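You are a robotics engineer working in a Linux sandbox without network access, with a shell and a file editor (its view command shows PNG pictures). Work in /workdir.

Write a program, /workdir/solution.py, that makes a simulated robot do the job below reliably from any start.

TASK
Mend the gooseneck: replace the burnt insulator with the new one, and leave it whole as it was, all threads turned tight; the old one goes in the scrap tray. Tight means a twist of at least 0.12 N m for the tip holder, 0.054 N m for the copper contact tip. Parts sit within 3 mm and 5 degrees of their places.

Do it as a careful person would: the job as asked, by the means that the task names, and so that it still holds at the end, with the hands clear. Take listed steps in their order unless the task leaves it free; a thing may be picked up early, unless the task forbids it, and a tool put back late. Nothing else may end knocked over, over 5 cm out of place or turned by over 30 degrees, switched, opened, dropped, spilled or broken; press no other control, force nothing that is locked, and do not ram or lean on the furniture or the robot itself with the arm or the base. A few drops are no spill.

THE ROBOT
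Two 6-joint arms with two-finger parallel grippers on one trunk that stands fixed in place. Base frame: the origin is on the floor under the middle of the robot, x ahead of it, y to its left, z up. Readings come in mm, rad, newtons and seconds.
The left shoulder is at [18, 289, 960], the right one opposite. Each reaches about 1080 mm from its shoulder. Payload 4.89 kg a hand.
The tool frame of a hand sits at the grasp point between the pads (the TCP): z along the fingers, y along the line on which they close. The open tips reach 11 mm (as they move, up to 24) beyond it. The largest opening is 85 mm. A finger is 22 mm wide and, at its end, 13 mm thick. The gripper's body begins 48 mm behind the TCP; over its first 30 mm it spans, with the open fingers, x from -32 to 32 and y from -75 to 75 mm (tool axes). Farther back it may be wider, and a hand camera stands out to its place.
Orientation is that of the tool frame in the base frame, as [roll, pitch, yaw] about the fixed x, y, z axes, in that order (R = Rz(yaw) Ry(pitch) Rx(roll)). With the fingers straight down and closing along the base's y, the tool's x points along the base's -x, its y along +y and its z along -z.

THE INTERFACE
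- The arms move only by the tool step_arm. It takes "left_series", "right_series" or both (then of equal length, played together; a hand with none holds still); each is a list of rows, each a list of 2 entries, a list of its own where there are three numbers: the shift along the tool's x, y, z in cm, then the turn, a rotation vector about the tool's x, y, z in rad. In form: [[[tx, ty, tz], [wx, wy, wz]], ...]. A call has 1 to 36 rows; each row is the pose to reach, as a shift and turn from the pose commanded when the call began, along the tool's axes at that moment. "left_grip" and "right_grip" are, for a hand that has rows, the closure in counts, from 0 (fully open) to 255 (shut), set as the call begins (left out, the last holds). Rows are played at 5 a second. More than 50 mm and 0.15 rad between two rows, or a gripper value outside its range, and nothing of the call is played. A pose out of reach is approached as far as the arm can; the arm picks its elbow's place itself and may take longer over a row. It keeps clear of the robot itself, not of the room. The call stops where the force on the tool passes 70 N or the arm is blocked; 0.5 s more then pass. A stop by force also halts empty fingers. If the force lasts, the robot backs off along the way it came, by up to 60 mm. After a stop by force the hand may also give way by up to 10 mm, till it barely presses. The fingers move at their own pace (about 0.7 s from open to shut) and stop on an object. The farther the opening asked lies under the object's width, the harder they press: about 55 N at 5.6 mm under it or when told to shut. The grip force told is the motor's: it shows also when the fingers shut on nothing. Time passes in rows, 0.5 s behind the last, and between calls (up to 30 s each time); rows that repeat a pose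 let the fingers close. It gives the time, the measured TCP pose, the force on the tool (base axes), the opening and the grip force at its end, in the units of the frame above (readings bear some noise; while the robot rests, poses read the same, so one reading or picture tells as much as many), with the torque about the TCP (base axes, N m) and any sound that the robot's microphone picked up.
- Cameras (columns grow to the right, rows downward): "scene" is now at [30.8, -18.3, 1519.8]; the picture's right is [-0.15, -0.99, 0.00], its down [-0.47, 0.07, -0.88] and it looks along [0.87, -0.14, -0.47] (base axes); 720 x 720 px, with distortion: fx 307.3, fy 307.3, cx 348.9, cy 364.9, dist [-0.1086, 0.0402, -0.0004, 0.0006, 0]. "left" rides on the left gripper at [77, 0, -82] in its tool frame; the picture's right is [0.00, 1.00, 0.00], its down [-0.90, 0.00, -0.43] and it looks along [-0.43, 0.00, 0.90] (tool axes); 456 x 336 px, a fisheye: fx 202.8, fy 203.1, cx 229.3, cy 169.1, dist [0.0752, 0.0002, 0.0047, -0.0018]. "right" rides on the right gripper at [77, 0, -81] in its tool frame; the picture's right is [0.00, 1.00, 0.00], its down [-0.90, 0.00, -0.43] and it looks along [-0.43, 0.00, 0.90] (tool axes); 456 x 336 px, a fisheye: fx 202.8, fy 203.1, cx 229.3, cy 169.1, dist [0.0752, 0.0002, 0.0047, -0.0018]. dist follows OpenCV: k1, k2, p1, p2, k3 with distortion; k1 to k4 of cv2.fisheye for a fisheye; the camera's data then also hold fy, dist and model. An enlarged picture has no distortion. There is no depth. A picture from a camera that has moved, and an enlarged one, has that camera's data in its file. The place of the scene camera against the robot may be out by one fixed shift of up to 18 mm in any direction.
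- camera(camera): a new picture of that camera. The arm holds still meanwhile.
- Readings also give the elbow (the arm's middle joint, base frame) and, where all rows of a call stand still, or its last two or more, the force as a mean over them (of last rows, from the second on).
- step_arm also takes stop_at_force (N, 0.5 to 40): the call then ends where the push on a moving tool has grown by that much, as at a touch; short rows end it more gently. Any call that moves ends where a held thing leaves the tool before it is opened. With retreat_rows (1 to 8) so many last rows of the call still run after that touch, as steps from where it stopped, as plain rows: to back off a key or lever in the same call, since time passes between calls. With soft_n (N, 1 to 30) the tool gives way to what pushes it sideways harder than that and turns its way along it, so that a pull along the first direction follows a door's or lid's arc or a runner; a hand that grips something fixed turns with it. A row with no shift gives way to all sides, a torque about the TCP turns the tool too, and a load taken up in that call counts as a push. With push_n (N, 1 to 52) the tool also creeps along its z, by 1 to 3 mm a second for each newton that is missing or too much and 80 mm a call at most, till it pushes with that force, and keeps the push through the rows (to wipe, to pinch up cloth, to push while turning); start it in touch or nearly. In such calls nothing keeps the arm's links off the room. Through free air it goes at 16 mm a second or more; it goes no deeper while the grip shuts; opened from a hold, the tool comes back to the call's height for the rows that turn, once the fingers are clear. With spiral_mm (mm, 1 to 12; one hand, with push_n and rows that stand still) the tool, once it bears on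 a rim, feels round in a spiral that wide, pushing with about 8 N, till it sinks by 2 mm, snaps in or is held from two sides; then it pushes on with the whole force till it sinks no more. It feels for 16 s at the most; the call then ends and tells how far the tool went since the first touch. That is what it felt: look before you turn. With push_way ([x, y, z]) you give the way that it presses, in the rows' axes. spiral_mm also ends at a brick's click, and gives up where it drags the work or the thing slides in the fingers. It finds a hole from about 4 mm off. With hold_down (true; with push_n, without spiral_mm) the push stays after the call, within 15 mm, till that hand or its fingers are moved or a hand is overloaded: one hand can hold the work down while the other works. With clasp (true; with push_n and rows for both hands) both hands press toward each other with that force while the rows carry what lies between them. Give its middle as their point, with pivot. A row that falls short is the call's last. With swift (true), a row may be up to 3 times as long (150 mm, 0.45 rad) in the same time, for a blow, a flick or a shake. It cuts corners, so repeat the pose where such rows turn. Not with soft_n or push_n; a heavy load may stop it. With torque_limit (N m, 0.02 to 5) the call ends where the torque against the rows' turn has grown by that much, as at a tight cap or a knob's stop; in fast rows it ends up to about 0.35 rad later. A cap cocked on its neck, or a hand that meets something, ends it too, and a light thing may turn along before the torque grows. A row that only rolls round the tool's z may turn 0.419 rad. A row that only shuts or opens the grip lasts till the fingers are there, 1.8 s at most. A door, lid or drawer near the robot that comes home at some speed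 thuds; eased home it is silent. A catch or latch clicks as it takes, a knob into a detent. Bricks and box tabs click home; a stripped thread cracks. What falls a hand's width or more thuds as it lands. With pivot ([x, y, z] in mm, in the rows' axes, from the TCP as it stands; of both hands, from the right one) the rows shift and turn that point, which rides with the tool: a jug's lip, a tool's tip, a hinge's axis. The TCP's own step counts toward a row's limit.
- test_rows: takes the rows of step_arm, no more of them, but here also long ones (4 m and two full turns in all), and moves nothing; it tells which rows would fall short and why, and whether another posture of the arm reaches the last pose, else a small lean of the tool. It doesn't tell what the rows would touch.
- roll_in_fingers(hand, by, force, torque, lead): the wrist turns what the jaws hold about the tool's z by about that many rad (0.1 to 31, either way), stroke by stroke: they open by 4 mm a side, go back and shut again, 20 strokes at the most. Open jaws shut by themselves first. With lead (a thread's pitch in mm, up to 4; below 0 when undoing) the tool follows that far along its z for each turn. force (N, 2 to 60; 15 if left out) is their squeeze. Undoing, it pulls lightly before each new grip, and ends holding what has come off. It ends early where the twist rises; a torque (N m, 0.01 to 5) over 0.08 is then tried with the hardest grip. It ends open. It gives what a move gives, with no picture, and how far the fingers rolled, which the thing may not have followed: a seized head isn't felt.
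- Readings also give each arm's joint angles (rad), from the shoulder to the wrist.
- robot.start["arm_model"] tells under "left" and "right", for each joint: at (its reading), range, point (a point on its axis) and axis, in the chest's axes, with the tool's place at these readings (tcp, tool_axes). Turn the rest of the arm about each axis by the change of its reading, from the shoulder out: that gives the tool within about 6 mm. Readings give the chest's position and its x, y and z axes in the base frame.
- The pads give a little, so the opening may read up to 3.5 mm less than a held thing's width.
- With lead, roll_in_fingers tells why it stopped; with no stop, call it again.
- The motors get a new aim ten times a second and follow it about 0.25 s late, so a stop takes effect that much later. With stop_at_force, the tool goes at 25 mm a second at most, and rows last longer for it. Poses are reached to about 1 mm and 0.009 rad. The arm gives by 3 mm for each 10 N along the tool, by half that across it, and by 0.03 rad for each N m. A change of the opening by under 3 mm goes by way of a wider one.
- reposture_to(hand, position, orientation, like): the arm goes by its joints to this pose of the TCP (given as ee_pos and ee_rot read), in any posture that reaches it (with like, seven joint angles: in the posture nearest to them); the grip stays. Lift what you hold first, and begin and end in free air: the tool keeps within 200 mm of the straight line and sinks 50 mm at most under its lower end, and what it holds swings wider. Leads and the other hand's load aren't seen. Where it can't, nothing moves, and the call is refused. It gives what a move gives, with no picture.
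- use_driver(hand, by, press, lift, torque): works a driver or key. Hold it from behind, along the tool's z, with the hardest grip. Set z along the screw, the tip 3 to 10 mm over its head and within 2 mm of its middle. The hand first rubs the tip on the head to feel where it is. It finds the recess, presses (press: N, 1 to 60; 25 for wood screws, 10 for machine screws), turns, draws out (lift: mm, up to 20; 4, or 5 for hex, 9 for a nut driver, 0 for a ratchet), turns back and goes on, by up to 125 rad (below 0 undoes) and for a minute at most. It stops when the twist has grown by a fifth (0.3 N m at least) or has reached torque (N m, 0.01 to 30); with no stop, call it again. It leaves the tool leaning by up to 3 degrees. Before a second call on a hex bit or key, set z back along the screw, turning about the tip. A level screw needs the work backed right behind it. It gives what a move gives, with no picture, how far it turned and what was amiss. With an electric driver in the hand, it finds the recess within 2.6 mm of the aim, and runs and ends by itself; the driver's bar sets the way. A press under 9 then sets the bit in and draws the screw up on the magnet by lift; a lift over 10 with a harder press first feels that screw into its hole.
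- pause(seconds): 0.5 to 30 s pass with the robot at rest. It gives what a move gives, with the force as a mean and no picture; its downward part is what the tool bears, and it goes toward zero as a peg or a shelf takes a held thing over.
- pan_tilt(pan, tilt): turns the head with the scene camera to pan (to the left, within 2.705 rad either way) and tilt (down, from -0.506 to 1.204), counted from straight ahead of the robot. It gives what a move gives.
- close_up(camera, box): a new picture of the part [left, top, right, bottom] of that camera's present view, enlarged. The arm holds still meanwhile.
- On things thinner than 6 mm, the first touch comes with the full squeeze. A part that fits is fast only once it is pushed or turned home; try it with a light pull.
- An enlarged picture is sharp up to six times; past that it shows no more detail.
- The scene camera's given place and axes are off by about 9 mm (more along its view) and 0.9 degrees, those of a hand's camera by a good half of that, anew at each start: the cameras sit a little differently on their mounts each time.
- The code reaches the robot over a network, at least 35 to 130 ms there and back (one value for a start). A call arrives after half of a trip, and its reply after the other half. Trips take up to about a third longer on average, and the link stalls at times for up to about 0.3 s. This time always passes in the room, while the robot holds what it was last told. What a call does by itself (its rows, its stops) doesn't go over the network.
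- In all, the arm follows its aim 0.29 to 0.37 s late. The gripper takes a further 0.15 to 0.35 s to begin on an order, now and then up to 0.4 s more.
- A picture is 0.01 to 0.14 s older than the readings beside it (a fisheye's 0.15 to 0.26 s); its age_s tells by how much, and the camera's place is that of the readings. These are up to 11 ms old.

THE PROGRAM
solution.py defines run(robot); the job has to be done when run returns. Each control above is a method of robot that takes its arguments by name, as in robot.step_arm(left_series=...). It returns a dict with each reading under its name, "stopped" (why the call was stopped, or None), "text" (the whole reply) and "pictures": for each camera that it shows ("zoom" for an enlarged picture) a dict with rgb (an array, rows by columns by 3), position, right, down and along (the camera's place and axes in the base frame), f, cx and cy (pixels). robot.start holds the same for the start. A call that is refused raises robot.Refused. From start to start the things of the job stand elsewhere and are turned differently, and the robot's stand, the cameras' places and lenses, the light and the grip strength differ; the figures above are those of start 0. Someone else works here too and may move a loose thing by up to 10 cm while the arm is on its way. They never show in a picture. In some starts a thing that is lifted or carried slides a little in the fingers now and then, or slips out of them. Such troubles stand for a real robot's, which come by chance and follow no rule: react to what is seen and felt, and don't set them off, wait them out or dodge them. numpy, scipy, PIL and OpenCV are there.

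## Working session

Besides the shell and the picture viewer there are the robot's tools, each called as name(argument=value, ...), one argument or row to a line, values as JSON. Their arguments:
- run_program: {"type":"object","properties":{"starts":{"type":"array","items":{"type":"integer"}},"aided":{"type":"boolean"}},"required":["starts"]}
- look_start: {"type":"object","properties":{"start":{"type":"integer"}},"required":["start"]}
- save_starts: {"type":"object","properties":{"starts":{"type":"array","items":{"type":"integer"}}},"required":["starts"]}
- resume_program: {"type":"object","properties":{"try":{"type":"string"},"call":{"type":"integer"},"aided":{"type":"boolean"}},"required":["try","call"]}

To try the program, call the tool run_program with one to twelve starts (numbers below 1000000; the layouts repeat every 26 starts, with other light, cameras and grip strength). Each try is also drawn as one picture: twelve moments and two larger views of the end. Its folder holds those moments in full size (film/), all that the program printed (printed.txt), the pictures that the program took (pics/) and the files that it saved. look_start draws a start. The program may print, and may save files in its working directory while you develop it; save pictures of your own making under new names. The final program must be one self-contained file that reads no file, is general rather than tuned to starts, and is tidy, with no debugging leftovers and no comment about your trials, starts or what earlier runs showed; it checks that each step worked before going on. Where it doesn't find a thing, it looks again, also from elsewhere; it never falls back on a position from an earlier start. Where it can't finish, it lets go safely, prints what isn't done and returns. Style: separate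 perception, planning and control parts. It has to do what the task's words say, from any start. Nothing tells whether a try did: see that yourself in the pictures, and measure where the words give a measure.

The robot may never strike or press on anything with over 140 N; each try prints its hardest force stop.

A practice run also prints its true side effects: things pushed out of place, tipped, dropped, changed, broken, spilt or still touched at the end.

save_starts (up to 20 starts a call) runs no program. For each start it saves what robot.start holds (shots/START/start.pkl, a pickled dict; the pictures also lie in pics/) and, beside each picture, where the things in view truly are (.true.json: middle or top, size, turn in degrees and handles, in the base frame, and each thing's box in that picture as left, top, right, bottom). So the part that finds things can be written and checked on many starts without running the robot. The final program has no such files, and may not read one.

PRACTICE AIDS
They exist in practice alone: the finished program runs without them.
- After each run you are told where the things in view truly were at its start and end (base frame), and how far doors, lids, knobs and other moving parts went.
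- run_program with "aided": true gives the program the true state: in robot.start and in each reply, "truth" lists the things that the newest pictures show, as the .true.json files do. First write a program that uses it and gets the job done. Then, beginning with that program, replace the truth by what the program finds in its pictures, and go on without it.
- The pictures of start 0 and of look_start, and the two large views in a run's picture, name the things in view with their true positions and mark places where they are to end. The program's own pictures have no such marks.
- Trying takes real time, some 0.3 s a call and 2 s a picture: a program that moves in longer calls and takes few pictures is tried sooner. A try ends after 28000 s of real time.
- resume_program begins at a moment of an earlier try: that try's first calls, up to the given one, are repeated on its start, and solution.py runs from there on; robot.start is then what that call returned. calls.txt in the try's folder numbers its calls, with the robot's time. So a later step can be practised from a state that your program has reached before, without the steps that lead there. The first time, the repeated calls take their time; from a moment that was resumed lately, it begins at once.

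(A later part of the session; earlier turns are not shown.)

```bash
cd /workdir/dev; ls; ls src; cat src/1_geometry.py src/2_things.py
```

```text
core.py
data.py
e1.py
e2.py
e3.py
e4.py
e5.py
e6.py
e7.py
g1.py
lib.py
mont.py
mounts.pkl
src
t1.py
t2.py
t3.py
t4.py
t5.py
t6.py
t7.py
t8.py
u1.py
u2.py
u3.py
u4.py
u5.py
xlib.py
1_geometry.py
2_things.py
3_perception.py
4_planning.py
5_control.py
6_job.py
"""Replace the burnt insulator on the gooseneck of a welding torch.

The neck is stripped part by part onto the bench, built up again round the new
insulator, and the burnt one is put into the scrap tray.  Everything is located
with the hand cameras, by laying the outlines of known shapes on picture edges.

Units: mm, rad, N, N m.  Sections: geometry, the things of the job, perception,
planning, control, the job.
"""
import itertools
import math
from dataclasses import dataclass, replace
from functools import cached_property

import cv2
import numpy as np
from scipy.optimize import least_squares
from scipy.spatial import KDTree
from scipy.spatial.transform import Rotation


class Trouble(Exception):
    """A step did not work; it may be tried again after a new look."""


class Lost(Exception):
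    """Something that the job needs cannot be found anywhere."""


# ----------------------------------------------------------------------------
# Geometry
# ----------------------------------------------------------------------------

UP = np.array([0.0, 0.0, 1.0])


def turn(vector):
    """The matrix of a rotation vector."""
    return cv2.Rodrigues(np.asarray(vector, float))[0]


def unit(vectors):
    return vectors / (np.linalg.norm(vectors, axis=-1, keepdims=True) + 1e-12)


def wrapped(angle):
    return (angle + math.pi) % math.tau - math.pi


def apart(first, second):
    """Level distance between points."""
    return np.linalg.norm((np.asarray(first) - second)[..., :2], axis=-1)


def span(half, step):
    count = int(half / step)
    return np.arange(-count, count + 1) * step


def lattice(*axes):
    return np.stack(np.meshgrid(*axes, indexing="ij"), -1).reshape(-1, len(axes)).astype(float)


class Pose:
    """A frame: its origin, and its axes as the columns of a matrix."""

    def __init__(self, origin, axes=None):
        self.origin = np.array(origin, float)
        self.axes = np.eye(3) if axes is None else axes

    @classmethod
    def upright(cls, origin, yaw=0.0):
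        return cls(origin, turn(UP * yaw))

    @property
    def axis(self):
        return self.axes[:, 2]

    @property
    def yaw(self):
        return math.atan2(self.axes[1, 0], self.axes[0, 0])

    def __matmul__(self, other):
        return Pose(self.to_world(other.origin), self.axes @ other.axes)

    def inverse(self):
        return Pose(-self.axes.T @ self.origin, self.axes.T)

    def to_world(self, points):
        return np.asarray(points, float) @ self.axes.T + self.origin

    def to_local(self, points):
        return (np.asarray(points, float) - self.origin) @ self.axes

    def shifted(self, shift):
        return Pose(self.origin + shift, self.axes)

    def turned(self, vector, about):
        matrix = turn(vector)
        return Pose(about + matrix @ (self.origin - about), matrix @ self.axes)

    def spun(self, angle):
        return Pose(self.origin, self.axes @ turn(UP * angle))


@dataclass(frozen=True, eq=False)
class Stance:
    """A tool pose whose fingers close along a level line.

    With no lean they point down; a lean swings them towards the heading `yaw`,
    away from the camera.  The yaw is not wrapped, as it tells the wrist's roll.
    """

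    position: np.ndarray
    yaw: float
    lean: float = 0.0

    @cached_property
    def pose(self):
        axes = turn(UP * self.yaw) @ turn((0, -self.lean, 0)) @ np.diag([-1.0, 1.0, -1.0])
        return Pose(self.position, axes)

    @classmethod
    def carrying(cls, local, point, yaw, lean):
        """The stance that brings a point of the tool frame to a point of the room."""
        return cls(point - cls(np.zeros(3), yaw, lean).pose.to_world(local), yaw, lean)

    def shifted(self, shift):
        return replace(self, position=self.position + shift)

    def no_lower_than(self, height):
        return self.shifted(UP * max(0.0, height - self.position[2]))

    def toward(self, other, share):
        return Stance(self.position + share * (other.position - self.position),
                      self.yaw + share * (other.yaw - self.yaw),
                      self.lean + share * (other.lean - self.lean))

    def gap(self, other):
        """The distance and the angle to another stance."""
        return (np.linalg.norm(other.position - self.position),
                math.hypot(other.yaw - self.yaw, other.lean - self.lean))


def circle(radius, height, centre=(0, 0)):
    """Points and tangents of a level circle."""
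    angle = np.linspace(0, math.tau, int(np.clip(math.tau * radius, 16, 64)), endpoint=False)
    cos, sin, zero = np.cos(angle), np.sin(angle), 0 * angle
    return np.c_[centre[0] + radius * cos, centre[1] + radius * sin, zero + height], np.c_[-sin, cos, zero]


def line(start, end, step=1.2):
    """Points and tangents of a straight edge."""
    start, way = np.array(start, float), np.subtract(end, start)
    share = np.linspace(0, 1, int(np.linalg.norm(way) / step) + 3)[1:-1, None]
    return start + share * way, 0 * share + unit(way)


def joined(pieces):
    return tuple(np.concatenate(column) for column in zip(*pieces))


def filled_box(low, high, step):
    return lattice(*(np.linspace(a, b, math.ceil((b - a) / step) + 1) for a, b in zip(low, high)))


class Turned:
    """A turned solid standing on its foot at the origin.

    `profile` and `rims` are (height, radius) pairs; `hexagon` is the lower and
    upper height of a spanner section and its width across the flats.
    """

    def __init__(self, profile, rims, bore=0.0, hexagon=None):
        self.heights, self.radii = np.array(profile, float).T
        self.length, self.bore, self.hexagon = self.heights[-1], bore, hexagon
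        self.middle = UP * self.length / 2
        self.radius = max(self.radii.max(), hexagon[2] / 2 if hexagon else 0)
        self.spins = np.arange(5) * math.pi / 15 if hexagon else [0.0]
        pieces = [circle(radius, height) for height, radius in rims]
        if hexagon:
            low, high, across = hexagon
            corners = [turn(UP * k * math.pi / 3) @ (across / math.sqrt(3), 0, 0) for k in range(7)]
            for a, b in zip(corners, corners[1:]):
                pieces += [line(a + z * UP, b + z * UP) for z in (low, high)]
                pieces.append(line(a + low * UP, a + high * UP))
        self.rims = joined(pieces)
        levels = np.linspace(0, self.length, int(self.length / 7) + 2)
        hoops = [circle(np.interp(z, self.heights, self.radii), z)[0][::4] for z in levels]
        self.skin = np.concatenate([self.rims[0][::5], *hoops])

    def encloses(self, points, margin=0.3):
        x, y, z = np.moveaxis(points, -1, 0)
        radius = np.hypot(x, y)
        solid = (z > margin) & (z < self.length - margin) & (radius < np.interp(z, self.heights, self.radii) - margin)
        if self.hexagon:
            low, high, across = self.hexagon
            reach = np.maximum(abs(y), abs(y) / 2 + abs(x) * math.sqrt(0.75))
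            solid |= (z > low + margin) & (z < high - margin) & (reach < across / 2 - margin)
        return solid & (radius > self.bore + margin)

    def edges(self, eye):
        """Points and tangents of the rims and flanks that show from `eye`."""
        pieces = [self.rims]
        aside, bearing = math.hypot(eye[0], eye[1]) + 1e-6, math.atan2(eye[1], eye[0])
        for z0, z1, r0, r1 in zip(self.heights, self.heights[1:], self.radii, self.radii[1:]):
            if z1 - z0 < 2 or self.hexagon and self.hexagon[:2] == (z0, z1):
                continue
            cosine = (r0 + (r1 - r0) * (eye[2] - z0) / (z1 - z0)) / aside
            for side in (1, -1) if abs(cosine) < 1 else ():
                out = turn(UP * (bearing + side * math.acos(cosine)))[:, 0]
                pieces.append(line(r0 * out + z0 * UP, r1 * out + z1 * UP))
        points, tangents = joined(pieces)
        sight = points[:, None] + unit(eye - points)[:, None] * np.geomspace(0.8, 60, 18)[:, None]
        shown = ~self.encloses(sight).any(1)
        return points[shown], tangents[shown]


class Slab:
    """A rectangular thing on the bench, with further edges (`marks`) on it."""

    spins = [0.0]

    def __init__(self, length, width, height, centre=(0, 0), marks=(), hollow=False):
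        self.half, self.height, self.marks = np.array([length, width]) / 2, height, list(marks)
        self.middle = np.array([*centre, height / 2])
        self.skin = filled_box((*(centre - self.half), height % 8), (*(centre + self.half), height), 8)
        if hollow:
            self.skin = self.skin[~self.covers(self.skin, -1)]

    def covers(self, points, margin=0.0):
        return (abs(points[..., :2] - self.middle[:2]) < self.half + margin).all(-1)

    def edges(self, eye):
        corners = self.middle[:2] + self.half * [(1, 1), (-1, 1), (-1, -1), (1, -1)]
        pieces = list(self.marks)
        for a, b in zip(corners, np.roll(corners, -1, 0)):
            facing = (eye[:2] - a) @ ((a + b) / 2 - self.middle[:2]) > 0
            pieces += [line((*a, z), (*b, z), 2.5) for z in ((0, self.height) if facing else (self.height,))]
        return joined(pieces)


class Stack:
    """Shapes that stand at given heights over a common origin."""

    spins = [0.0]

    def __init__(self, *members):
        self.members = members
        self.skin = np.concatenate([shape.skin + height * UP for shape, height in members])
        self.middle = self.skin.mean(0)

    def edges(self, eye):
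        pieces = [(shape.edges(eye - height * UP), height) for shape, height in self.members]
        return joined([(points + height * UP, tangents) for (points, tangents), height in pieces])


# ----------------------------------------------------------------------------
# The things of the job
# ----------------------------------------------------------------------------

@dataclass(frozen=True, eq=False)
class Part:
    """A part of the neck.  Its heights count from the bench, along the neck's axis."""

    name: str
    shape: Turned
    seat: float             # height of its foot when it is in place
    mouth: float            # height that its foot has to clear to come off
    tint: tuple             # lowest and highest (brightness, red, blue), against the bench
    grip: float = 1.4       # how far above its foot the fingertips stay when it stands
    waist: float = 0.0      # how far from its foot the fingertips take it when it lies
    lean: float = 0.0       # best lean of the hand that holds it upright
    push: float = 5.0       # force that brings it on to its seat
    tight: float = 0.0      # least twist of its thread, if it has one
    flats: float = 0.0      # how its spanner flats are turned on the untouched neck
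    two_way: bool = False   # whether it is the same either way up

    @property
    def width(self):
        return 2 * self.shape.radius


def ring(name, diameter, length, seat, mouth, tint):
    radius, bore, chamfer = diameter / 2, 7.0, 0.25
    rims = [(z, r) for z in (chamfer, length - chamfer) for r in (radius - chamfer, bore + chamfer / 2)]
    shape = Turned([(0, radius), (length, radius)], rims, bore)
    return Part(name, shape, seat, mouth, tint, waist=length / 2 - 2, two_way=True)


STUD_TOP = 164.5
PITCH = 1.25        # of both threads
THREAD = 5.0        # how far a threaded part rises before it is free
COPPER = ((-1.3, -0.05, -9), (9, 9, 0.08))

BURNT = ring("burnt insulator", 28, 14, 118, STUD_TOP, ((-9, 0.0, -0.3), (-0.15, 0.3, 0.05)))
NEW = ring("new insulator", 28, 14, 118, STUD_TOP, ((-0.05, -0.3, 0.02), (9, 0.0, 0.35)))
SEAL = ring("green ring", 20, 8, 132, STUD_TOP, ((-9, -9, -9), (9, -0.25, 9)))
SLEEVE = ring("steel sleeve", 20, 16, 140, STUD_TOP, ((-9, -0.25, -0.12), (9, 0.09, 0.3)))
DIFFUSER = ring("gas diffuser", 20, 14, 166, 188, ((-9, 0.08, 0.0), (9, 9, 9)))
HOLDER = Part(
    "tip holder",
    Turned([(0, 6.4), (10, 6.4), (32, 6.4)], [(0, 4), (10, 6.4), (31.8, 6.3), (31.8, 4.5)], 4.3, (0, 10, 16.7)),
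    seat=156, mouth=STUD_TOP, tint=((-9, -0.15, -9), (9, 0.3, -0.1)), waist=22.5, push=3, tight=0.12,
    flats=math.pi / 6)
TIP = Part(
    "contact tip",
    Turned([(0, 3.8), (7, 3.8), (7, 5.5), (17, 5.5), (26, 5.5), (33, 4.2), (37, 2.8)],
           [(0, 3.5), (17, 5.5), (37, 2.6), (37, 0.65)], 0, (7, 17, 11.8)),
    seat=181, mouth=188, tint=COPPER, grip=8.8, waist=15, push=3, tight=0.054)
NOZZLE = Part(
    "gas nozzle",
    Turned([(0, 13.5), (68, 13.5), (88, 10)], [(0, 13.4), (88, 10), (88, 7.2)], 7.2),
    seat=132, mouth=218, tint=COPPER, grip=35, waist=38, lean=0.35, push=20)

OVER_INSULATOR = (SEAL, SLEEVE, HOLDER, DIFFUSER, TIP, NOZZLE)

# The neck's frame lies on the bench under its upright end; x runs towards its clamp.
PLATE = Slab(149.6, 89.7, 6.2, (55, 0),
             [circle(5.7, 12.4, (55 + x, y)) for x in (-61.8, 61.8) for y in (-32.8, 32.8)])
PLATE_TOP = 8.0
WHOLE_NECK = Stack((PLATE, 0), (NOZZLE.shape, NOZZLE.seat))
BARE_NECK = np.concatenate([
    PLATE.skin,
    *(filled_box((50 + x, y - 5, 13), (60 + x, y + 5, 13), 5) for x in (-62, 62) for y in (-33, 33)),
    filled_box((44, -28, 10), (112, 22, 42), 9),
    filled_box((48, -28, 50), (96, 22, 76), 9),
    *(circle(16, 0)[0][::5] + point for point in line((60, 0, 46), (0, 0, 108), 6)[0]),
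    *(circle(14, z)[0][::4] for z in (106, 112, 118)),
    *(circle(6, z)[0][::4] for z in np.linspace(124, STUD_TOP, 8))])

BLOCK_HOLES = ((22, 0), (-22, 0))
BLOCK = Slab(80, 36, 12, marks=[circle(4.7, 12, hole) for hole in BLOCK_HOLES])
TIP_IN_BLOCK = BLOCK.height - 7.0   # height of the tip's foot when it stands in a hole
TRAY = Slab(128, 98, 30, hollow=True)
TRAY_FLOOR = 4.0
BENCH_EDGE = Slab(0, 800, 0)
# The leaflet's frame lies in the middle of its lower edge; it leans back along x.
LEAFLET = lattice(np.linspace(0, 1, 26), span(230, 11.5)) @ [(193, 0, 265), (0, 1, 0)] - (6, 0, 0)

FINGERTIP = 24.2    # how far the nearly shut fingers reach beyond the tool's origin
PAD = 11.0          # half the width of a finger
WIDE_OPEN = 85.0
CAMERA = (77, 0, -82)


def finger_boxes(opening):
    """Corners of the boxes that hold the pads, links and palm on the +y side of the tool."""
    half = opening / 2
    return np.array([((-PAD, half, -14), (PAD, half + 13, FINGERTIP)),
                     ((-14, half, -30), (14, half + 24, -4)),
                     ((-20, min(half, 16), -48), (20, min(half + 45, 75), -26)),
                     ((-32, 0, -78), (16, 75, -48))])


BODY_BOXES = np.array([((-32, 0, -78), (32, 75, -48)),       # the knuckles
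                       ((-42, 0, -200), (42, 46, -78)),      # the gripper's body and the flange
                       ((32, 0, -115), (100, 22, -64))])     # the camera
```

```bash
cd /workdir/dev; cat src/3_perception.py
```

```text
# ----------------------------------------------------------------------------
# Perception
# ----------------------------------------------------------------------------

SEEN = 0.4      # share of an outline that has to lie on edges for a thing to count as seen
SEAT_SPREAD = (4, 4, 8, 0.01, 0.01, 0.01)   # how far a camera may sit from where it is told


def told_frame(picture):
    return Pose(picture["position"], np.array([picture[key] for key in ("right", "down", "along")], float).T)


def tone(colours, wood):
    """Brightness, redness and blueness of colours against that of the bench."""
    ratio = np.log((colours + 4) / (wood + 4))
    return np.stack([ratio.mean(-1), ratio[..., 0] - ratio[..., 1], ratio[..., 2] - ratio[..., 1]], -1)


class Lens:
    """Maps points of a camera's frame to pixels, and pixels to rays."""

    def __init__(self, picture):
        self.size = np.array(picture["rgb"].shape[1::-1])
        self.focal = np.array([picture["f"], picture.get("fy", picture["f"])])
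        self.centre = np.array([picture["cx"], picture["cy"]]) - 0.5
        self.bend = [*picture["dist"][::-1], 1] if picture.get("model") == "fisheye" else None

    def _radius(self, angle):
        return np.tan(angle) if self.bend is None else angle * np.polyval(self.bend, angle ** 2)

    def project(self, local):
        aside = np.hypot(local[..., :1], local[..., 1:2]) + 1e-9
        angle = np.minimum(np.arctan2(aside, local[..., 2:]), 1.5)
        return local[..., :2] / aside * self._radius(angle) * self.focal + self.centre

    def ray(self, pixel):
        flat, angles = (pixel - self.centre) / self.focal, np.linspace(0, 1.5, 300)
        angle = np.interp(np.linalg.norm(flat), self._radius(angles), angles)
        return np.append(unit(flat) * math.sin(angle), math.cos(angle))


class Eye:
    """A hand camera, with what has been learnt of how it truly sits on the hand."""

    def __init__(self, picture, tool):
        self.lens, self.told = Lens(picture), tool.inverse() @ told_frame(picture)
        self.error = np.zeros(6)

    def corrected(self, told):
        return told @ Pose(self.error[:3], turn(self.error[3:]))

    def frame(self, tool):
        return self.corrected(tool @ self.told)

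    def box_round(self, points, tool):
        """The square of the wide picture that holds these points."""
        pixels = self.lens.project(self.frame(tool).to_local(points))
        low, high = pixels.min(0), pixels.max(0)
        half = np.clip((high - low).max() / 2 + 8, 38, self.lens.size.min() / 2)
        centre = np.clip((low + high) / 2, half, self.lens.size - half)
        return [int(value) for value in (*(centre - half), *(centre + half))]


class View:
    """One picture of a hand camera."""

    DIRECTIONS = 12

    def __init__(self, picture, eye, tool, opening):
        self.eye, self.tool, self.opening = eye, tool, opening
        self.lens, self.told = Lens(picture), told_frame(picture)
        self.rgb = cv2.GaussianBlur(np.float32(picture["rgb"]), (0, 0), 1.0)

    @property
    def camera(self):
        return self.eye.corrected(self.told)

    def project(self, points):
        return self.lens.project(self.camera.to_local(points))

    def grain(self, point):
        """The size of a pixel at a point, in mm."""
        return self.camera.to_local(point)[2] / self.lens.focal[0]

    def cell(self, pixels):
        whole = np.clip(np.rint(pixels), 0, self.lens.size - 1).astype(int)
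        return whole[..., 1], whole[..., 0]

    def colours(self, points):
        return self.rgb[self.cell(self.project(points))]

    def sees(self, points):
        """Which points are in the picture and not behind the hand."""
        pixels, eye = self.project(points), self.tool.to_local(self.camera.origin)
        boxes = finger_boxes(self.opening)
        way = (self.tool.to_local(points) - eye)[..., None, None, :] + 1e-9
        cuts = (np.concatenate([boxes, boxes * (1, -1, 1)]) - eye) / way
        enter, leave = cuts.min(-2).max(-1), cuts.max(-2).min(-1)
        hidden = ((enter < leave) & (enter > 0) & (enter < 0.97)).any(-1)
        framed = ((pixels > 1) & (pixels < self.lens.size - 2)).all(-1)
        return framed & ~hidden & (unit(self.camera.to_local(points))[..., 2] > 0.52)

    @cached_property
    def _nearest_edges(self):
        """For each direction and pixel, where the nearest sharp edge of that direction is."""
        light = cv2.GaussianBlur(self.rgb.mean(2), (0, 0), 4)[..., None] + 25
        dx, dy = (cv2.Sobel(self.rgb, cv2.CV_32F, *order, scale=1 / 8) / light for order in ((1, 0), (0, 1)))
        xx, yy, xy = (dx * dx).sum(2), (dy * dy).sum(2), (dx * dy).sum(2)
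        strength = np.sqrt((xx + yy + np.hypot(xx - yy, 2 * xy)) / 2)
        angle = np.arctan2(2 * xy, xx - yy) / 2
        (rows, cols), nx, ny = np.indices(strength.shape, np.float32), np.cos(angle), np.sin(angle)
        ahead, behind, far_ahead, far_behind = (
            cv2.remap(strength, cols + k * nx, rows + k * ny, cv2.INTER_LINEAR) for k in (1, -1, 3, -3))
        floor = max(0.016, 3 * np.percentile(strength, 25))
        sharp = (strength - (far_ahead + far_behind) / 2 > floor) | (strength > 6 * floor)
        ridge = sharp & (strength > ahead) & (strength >= behind)
        offset = (ahead - behind) / (2 * (2 * strength - ahead - behind) + 1e-9)
        exact = np.dstack([cols + offset * nx, rows + offset * ny])
        nearest = np.full((self.DIRECTIONS, *exact.shape), -1e4, np.float32)
        for k in range(self.DIRECTIONS):
            edge = ridge & (abs(np.sin(angle - k * math.pi / self.DIRECTIONS)) < 0.33)
            if edge.any():
                labels = cv2.distanceTransformWithLabels(np.uint8(~edge), cv2.DIST_L2, 3,
                                                         labelType=cv2.DIST_LABEL_PIXEL)[1]
                nearest[k] = exact[edge][labels - 1]
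        return nearest

    def to_edges(self, pixels, normals):
        """The steps from pixels to the nearest edges that face like `normals`."""
        direction = np.rint(np.arctan2(normals[:, 1], normals[:, 0]) * self.DIRECTIONS / math.pi).astype(int)
        return self._nearest_edges[(direction % self.DIRECTIONS, *self.cell(pixels))] - pixels

    def outline(self, shape, pose):
        """The shape's own points on the edges that show, with their pixels and normals."""
        points, tangents = shape.edges(pose.to_local(self.camera.origin))
        shown = self.sees(pose.to_world(points))
        points, tangents = points[shown], tangents[shown]
        pixels = self.project(pose.to_world(points))
        along = self.project(pose.to_world(points + 0.01 * tangents)) - pixels
        return points, pixels, unit(along[:, ::-1] * (1, -1))

    def agreement(self, shape, pose, shifts=np.zeros((1, 3)), reach=0.0):
        """For each shift of the pose, the share of the outline that lies within reach of edges."""
        points, _, normals = self.outline(shape, pose)
        if len(points) < 20:
            return np.zeros(len(shifts))
        every, grain = len(points) * len(shifts) // 600_000 + 1, self.grain(pose.to_world(shape.middle))
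        pixels = self.project(pose.to_world(points[::every]) + shifts[:, None])
        gaps = (self.to_edges(pixels, normals[::every]) ** 2).sum(-1)
        return np.clip(1 - gaps / max(2.0, max(reach, 0.6) / grain) ** 2, 0, 1).mean(1)


def agreement(views, shape, pose, *scanned):
    return np.mean([view.agreement(shape, pose, *scanned) for view in views], 0)


def refine(views, shape, place, start, spread, expected=None):
    """Fit the numbers that `place` turns into the shape's pose, to the edges of the views."""
    numbers, spread = np.array(start, float), np.array(spread, float)
    expected = numbers.copy() if expected is None else expected
    for reach in (2.0, 1.4, 1.0, 0.8, 0.6, 0.6):
        pose, matrix, pull = place(numbers), np.eye(len(spread)), (expected - numbers) / spread
        for view, (points, pixels, normals) in [(view, view.outline(shape, pose)) for view in views]:
            moved = [view.project(place(numbers + nudge).to_world(points)) for nudge in np.diag(spread * 1e-3)]
            slopes = ((moved - pixels) * normals).sum(-1) * 1e3
            steps, grain = view.to_edges(pixels, normals), view.grain(place(numbers).to_world(shape.middle))
            weights = np.clip(1 - (steps ** 2).sum(1) / (reach * max(4.0, 1.3 / grain)) ** 2, 0, 1) ** 2
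            weights /= 25 * max(0.5, 0.3 / grain) ** 2      # neighbouring points err together
            matrix += slopes * weights @ slopes.T
            pull += slopes @ (weights * (steps * normals).sum(1))
        numbers += spread * np.linalg.solve(matrix, pull)
    place(numbers)
    return numbers


def adjust(views, shape, pose, spread, axes=np.eye(3)):
    """The pose, shifted along and turned about `axes` by about `spread`, to fit the edges."""
    def place(numbers):
        return pose.turned(axes @ numbers[3:], pose.to_world(shape.middle)).shifted(axes @ numbers[:3])
    return place(refine(views, shape, place, np.zeros(6), spread))


def scan(views, shape, guesses, shifts, reach):
    """The best fitting of all guessed poses under all shifts."""
    poses = [guess.spun(spin) for guess in guesses for spin in shape.spins]
    scores = np.array([agreement(views, shape, pose, shifts, reach) for pose in poses])
    pose, shift = np.unravel_index(scores.argmax(), scores.shape)
    return poses[pose].shifted(shifts[shift])


def blue_rays(view):
    """The directions in which a wide picture shows blue patches, the largest first."""
    shade = tone(view.rgb, np.median(view.rgb[view.rgb.max(2) > 20], 0))
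    _, _, stats, centres = cv2.connectedComponentsWithStats(np.uint8((shade[..., 1] < -0.3) & (shade[..., 2] > 0.1)))
    areas = stats[:, cv2.CC_STAT_AREA]
    return [view.camera.axes @ view.lens.ray(centres[k]) for k in np.argsort(-areas)[:5] if k and areas[k] > 150]


def blue_spots(view, others):
    """Places where the view and another one both show something blue."""
    for other in others:
        for first, second in itertools.product(blue_rays(view), blue_rays(other)):
            baseline = other.camera.origin - view.camera.origin
            depths = np.linalg.lstsq(np.c_[first, -second], baseline, rcond=None)[0]
            miss = np.linalg.norm(np.c_[first, -second] @ depths - baseline)
            if miss < 25 and 150 < depths[0] < 900:
                yield view.camera.origin + depths[0] * first


def find_neck(view, spot):
    """The rough pose of the neck whose blue foot is at this spot, if it is there."""
    middle = PLATE.middle + 15 * UP
    guesses = [Pose.upright(spot - turn(UP * yaw) @ middle, yaw) for yaw in np.arange(0, math.tau, 0.1)]
    pose = scan([view], WHOLE_NECK, guesses, lattice(span(30, 5), span(30, 5), span(20, 20)), 7)
    guesses = [pose.turned(UP * yaw, pose.to_world(middle)) for yaw in span(0.06, 0.03)]
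    pose = scan([view], WHOLE_NECK, guesses, lattice(span(10, 2), span(10, 2), span(15, 5)), 3)
    pose = adjust([view], WHOLE_NECK, pose, (5, 5, 10, 0.01, 0.01, 0.05))
    return Pose.upright(pose.origin, pose.yaw) if view.agreement(WHOLE_NECK, pose)[0] > SEEN * 0.75 else None


def calibrate(views, neck, neck_spread):
    """Learn how the views' camera sits, along with the neck's pose; None if they do not fit."""
    eye, marks = views[0].eye, WHOLE_NECK.skin[::20]
    expected, spread = np.r_[neck.origin, neck.yaw, np.zeros(6)], np.r_[neck_spread, SEAT_SPREAD]

    def place(numbers):
        eye.error = numbers[4:]
        return Pose.upright(numbers[:3], numbers[3])

    def apparent(view):
        shifts = lattice(span(24, 2), span(24, 2), span(16, 8)) @ view.camera.axes.T
        pose = scan([view], WHOLE_NECK, [neck], shifts, 3.5)
        return view.project(adjust([view], WHOLE_NECK, pose, (5, 5, 5, 0.02, 0.02, 0.02)).to_world(marks))

    def misfit(numbers):
        points = place(numbers).to_world(marks)
        errors = [(view.project(points) - pixels).ravel() / 4 for view, pixels in zip(views, seen)]
        return np.concatenate([*errors, (numbers - expected) / spread])

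    seen = [apparent(view) for view in views]
    numbers = least_squares(misfit, expected, x_scale=spread, loss="soft_l1").x
    for _ in range(2):
        numbers = refine(views, WHOLE_NECK, place, numbers, spread, expected)
    neck = place(numbers)
    return neck if agreement(views, WHOLE_NECK, neck)[0] > SEEN else None


class BenchMap:
    """The bench round the neck as from above, merged from wide pictures."""

    CELL = 4.0

    def __init__(self, views, neck):
        rows, cols = span(400, self.CELL), span(600, self.CELL)
        self.cells = (neck.origin + lattice(rows, cols, [0])).reshape(len(rows), len(cols), 3)
        round_neck, tones = apart(self.cells, neck.origin) < 220, []
        for view in views:
            colours, shown = view.colours(self.cells), view.sees(self.cells)
            if (shown & round_neck).sum() > 3000:
                shade = tone(colours, np.median(colours[shown & round_neck], 0))
                tones.append(np.ma.array(shade, mask=np.repeat(~shown[..., None], 3, 2)))
        merged = np.ma.median(np.ma.stack(tones), 0)
        self.bright, self.red, self.blue = np.moveaxis(np.float32(merged.filled(0)), 2, 0)
        self.known = ~np.ma.getmaskarray(merged)[..., 0]
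        edges = [Pose.upright(neck.origin, yaw) for yaw in span(0.4, 0.02)]
        edge = scan(views[:2], BENCH_EDGE, edges, lattice(np.arange(-390, -90, 2), [0], [0]), 8)
        self.inland = edge.to_local(self.cells)[..., 0]
        self.plain = (abs(self.red) < 0.2) & (abs(self.blue - self.red) < 0.22) & (self.bright > -0.5)
        free = cv2.medianBlur(np.uint8(self.plain & self.known & (self.inland > 0)), 3)
        self.elbow_room = cv2.distanceTransform(np.pad(free, 1), cv2.DIST_L2, 5)[1:-1, 1:-1] * self.CELL

    def index(self, points):
        whole = np.rint((points - self.cells[0, 0])[..., :2] / self.CELL).astype(int)
        return tuple(np.moveaxis(np.clip(whole, 0, np.array(self.known.shape) - 1), -1, 0))

    def _patch(self, mask, half, yaws, open_behind=False):
        """The pose of a rectangle that the mask fills, with plain bench round it; None if there is none."""
        side = span(np.hypot(*half) + 20, self.CELL)
        mask, best, pose = np.float32(mask & self.known & (self.inland > 0)), 0.25, None
        for yaw in yaws:
            local = (lattice(side, side, [0]) @ turn(UP * yaw)).reshape(len(side), -1, 3)
            beyond = (abs(local[..., :2]) - half).max(-1)
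            inside, rim = beyond < 0, (beyond > 4) & (beyond < 18) & ~(open_behind & (local[..., 0] > 0))
            filled, clear = (cv2.filter2D(image, -1, kernel / kernel.sum(), borderType=cv2.BORDER_CONSTANT)
                             for image, kernel in ((mask, inside), (self.plain * (1 - mask), rim)))
            score = filled * clear
            if score.max() > best:
                best, pose = score.max(), Pose.upright(self.cells.reshape(-1, 3)[score.argmax()], yaw)
        return pose

    def block(self):
        return self._patch((self.bright < -0.45) & (abs(self.red) < 0.3), BLOCK.half + 4, span(math.pi / 2, 0.1))

    def tray(self):
        return self._patch(self.red > 0.35, (75, 75), [0])

    def leaflet(self):
        pose = self._patch(self._white(), (16, 230), span(0.7, 0.02), open_behind=True)
        return pose and pose @ Pose((-16, 0, 0))

    def white_spot(self):
        return self._patch(self._white(), (14, 14), [0])

    def _white(self):
        return (self.blue - self.red > 0.08) & (self.bright > -0.1) & (self.red > -0.3)


def find_fixture(views, shape, guess, distance):
    """The pose of a flat thing on the bench within some distance of a guess, or None."""
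    side = span(distance, 4)
    pose = scan(views, shape, [guess.spun(yaw) for yaw in span(math.pi / 2, 0.06)], lattice(side, side, [0]), 6)
    pose = adjust(views, shape, pose, (3, 3, 0.2, 1e-4, 1e-4, 0.05))
    return pose if agreement(views, shape, pose)[0] > SEEN * 0.75 else None


def resting_poses(part, tilts):
    """The part at these tilts from upright, its middle over the origin and its lowest point level with it."""
    for tilt in tilts:
        headings = np.arange(0, math.tau, math.pi / 12 if math.sin(tilt) > 0.5 else math.pi / 4)
        for heading in headings if math.sin(tilt) > 0.01 else [0]:
            axes = turn(UP * heading) @ turn((0, tilt, 0))
            if not part.two_way or axes[2, 2] + 1e-3 * math.sin(heading + 0.01) > 0:
                middle, lowest = axes @ part.shape.middle, (part.shape.skin @ axes.T)[:, 2].min()
                yield Pose((-middle[0], -middle[1], -lowest), axes)


def candidates(views, part, ground, tilts):
    """Rough poses in which the part may rest on some of the ground points, the likeliest first."""
    ground, found = ground[views[0].sees(ground + UP * part.shape.radius)], []
    if len(ground) == 0:
        return []
    centre = ground.mean(0)
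    for rest in resting_poses(part, tilts):
        scores = agreement(views, part.shape, rest.shifted(centre), ground - centre, 2.5)
        for _ in range(2):
            found.append((scores.max(), rest.shifted(ground[scores.argmax()])))
            scores[apart(ground, ground[scores.argmax()]) < part.width] = 0
    return [pose for _, pose in sorted(found, key=lambda entry: -entry[0])]


def has_tint(view, part, pose, wood):
    """Whether the picture has the part's colour where the part would be."""
    points = pose.to_world(part.shape.middle + 0.8 * (part.shape.skin - part.shape.middle))
    points = points[view.sees(points)]
    if len(points) < 10:
        return False
    shade = tone(view.colours(points), wood)
    tint = (np.percentile(shade[:, 0], 70), *np.median(shade[:, 1:], 0))
    return bool(np.all(np.greater(tint, part.tint[0]) & np.less(tint, part.tint[1])))


def find_near(views, part, guess, distance):
    """The pose of a resting part within some distance of a guess, and how well it fits."""
    side, flat = span(distance, 0.8), abs(guess.axis[2]) > 0.999
    pose = scan(views, part.shape, [guess], lattice(side, side, [0]), 1.2)
    height, tilt = 3.0 if len(views) > 1 else 0.2, 1e-4 if flat else 0.1
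    for _ in range(1 if flat else 2):
        pose = adjust(views, part.shape, pose, (2, 2, height, tilt, tilt, 0.2))
    if not flat and abs(pose.axis[2]) > 0.995:
        level = turn(np.cross(pose.axis, UP * np.sign(pose.axis[2]))) @ pose.axes
        return find_near(views, part, Pose(pose.origin, level), 2)
    return pose, agreement(views, part.shape, pose)[0]


def best_fit(views, part, guesses):
    """The best pose that any of the first few guesses leads to, and how well it fits."""
    fits = [find_near(views, part, guess, 2.5) for guess in guesses[:6]]
    return max(fits, key=lambda fit: fit[1], default=(None, 0.0))


def find_on_axis(views, part, low, rise):
    """How far the part sits above the pose `low`, up to `rise`, and how well it fits there."""
    shifts = lattice(span(0.7, 0.7), span(0.7, 0.7), np.arange(-3, rise, 0.8))
    pose = scan(views, part.shape, [low], shifts, 1.0)
    pose = adjust(views, part.shape, pose, (0.4, 0.4, 2, 1e-4, 1e-4, 0.2))
    return pose.origin[2] - low.origin[2], agreement(views, part.shape, pose)[0]


def find_in_hand(view, part, hold):
    """The part's pose in the tool frame: `hold`, unless it is plainly seen to have slid or tipped."""
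    shape, expected = part.shape, view.tool @ hold
    slides = np.arange(-3, min(shape.length, 35), 0.7)[:, None] * -UP
    spread = (0.5, 0.5, 2, 0.01, 0.05, 0.2)
    kept = adjust([view], shape, scan([view], shape, [expected], np.zeros((1, 3)), 1.0), spread, view.tool.axes)
    slid = adjust([view], shape, scan([view], shape, [expected], slides, 1.0), spread, view.tool.axes)
    kept_fit, slid_fit = (view.agreement(shape, pose)[0] for pose in (kept, slid))
    pose = slid if slid_fit > kept_fit + 0.1 else kept
    moved = np.linalg.norm(pose.origin - expected.origin) > 2 or pose.axis @ expected.axis < math.cos(0.06)
    return view.tool.inverse() @ pose if moved and max(kept_fit, slid_fit) > SEEN else hold
```

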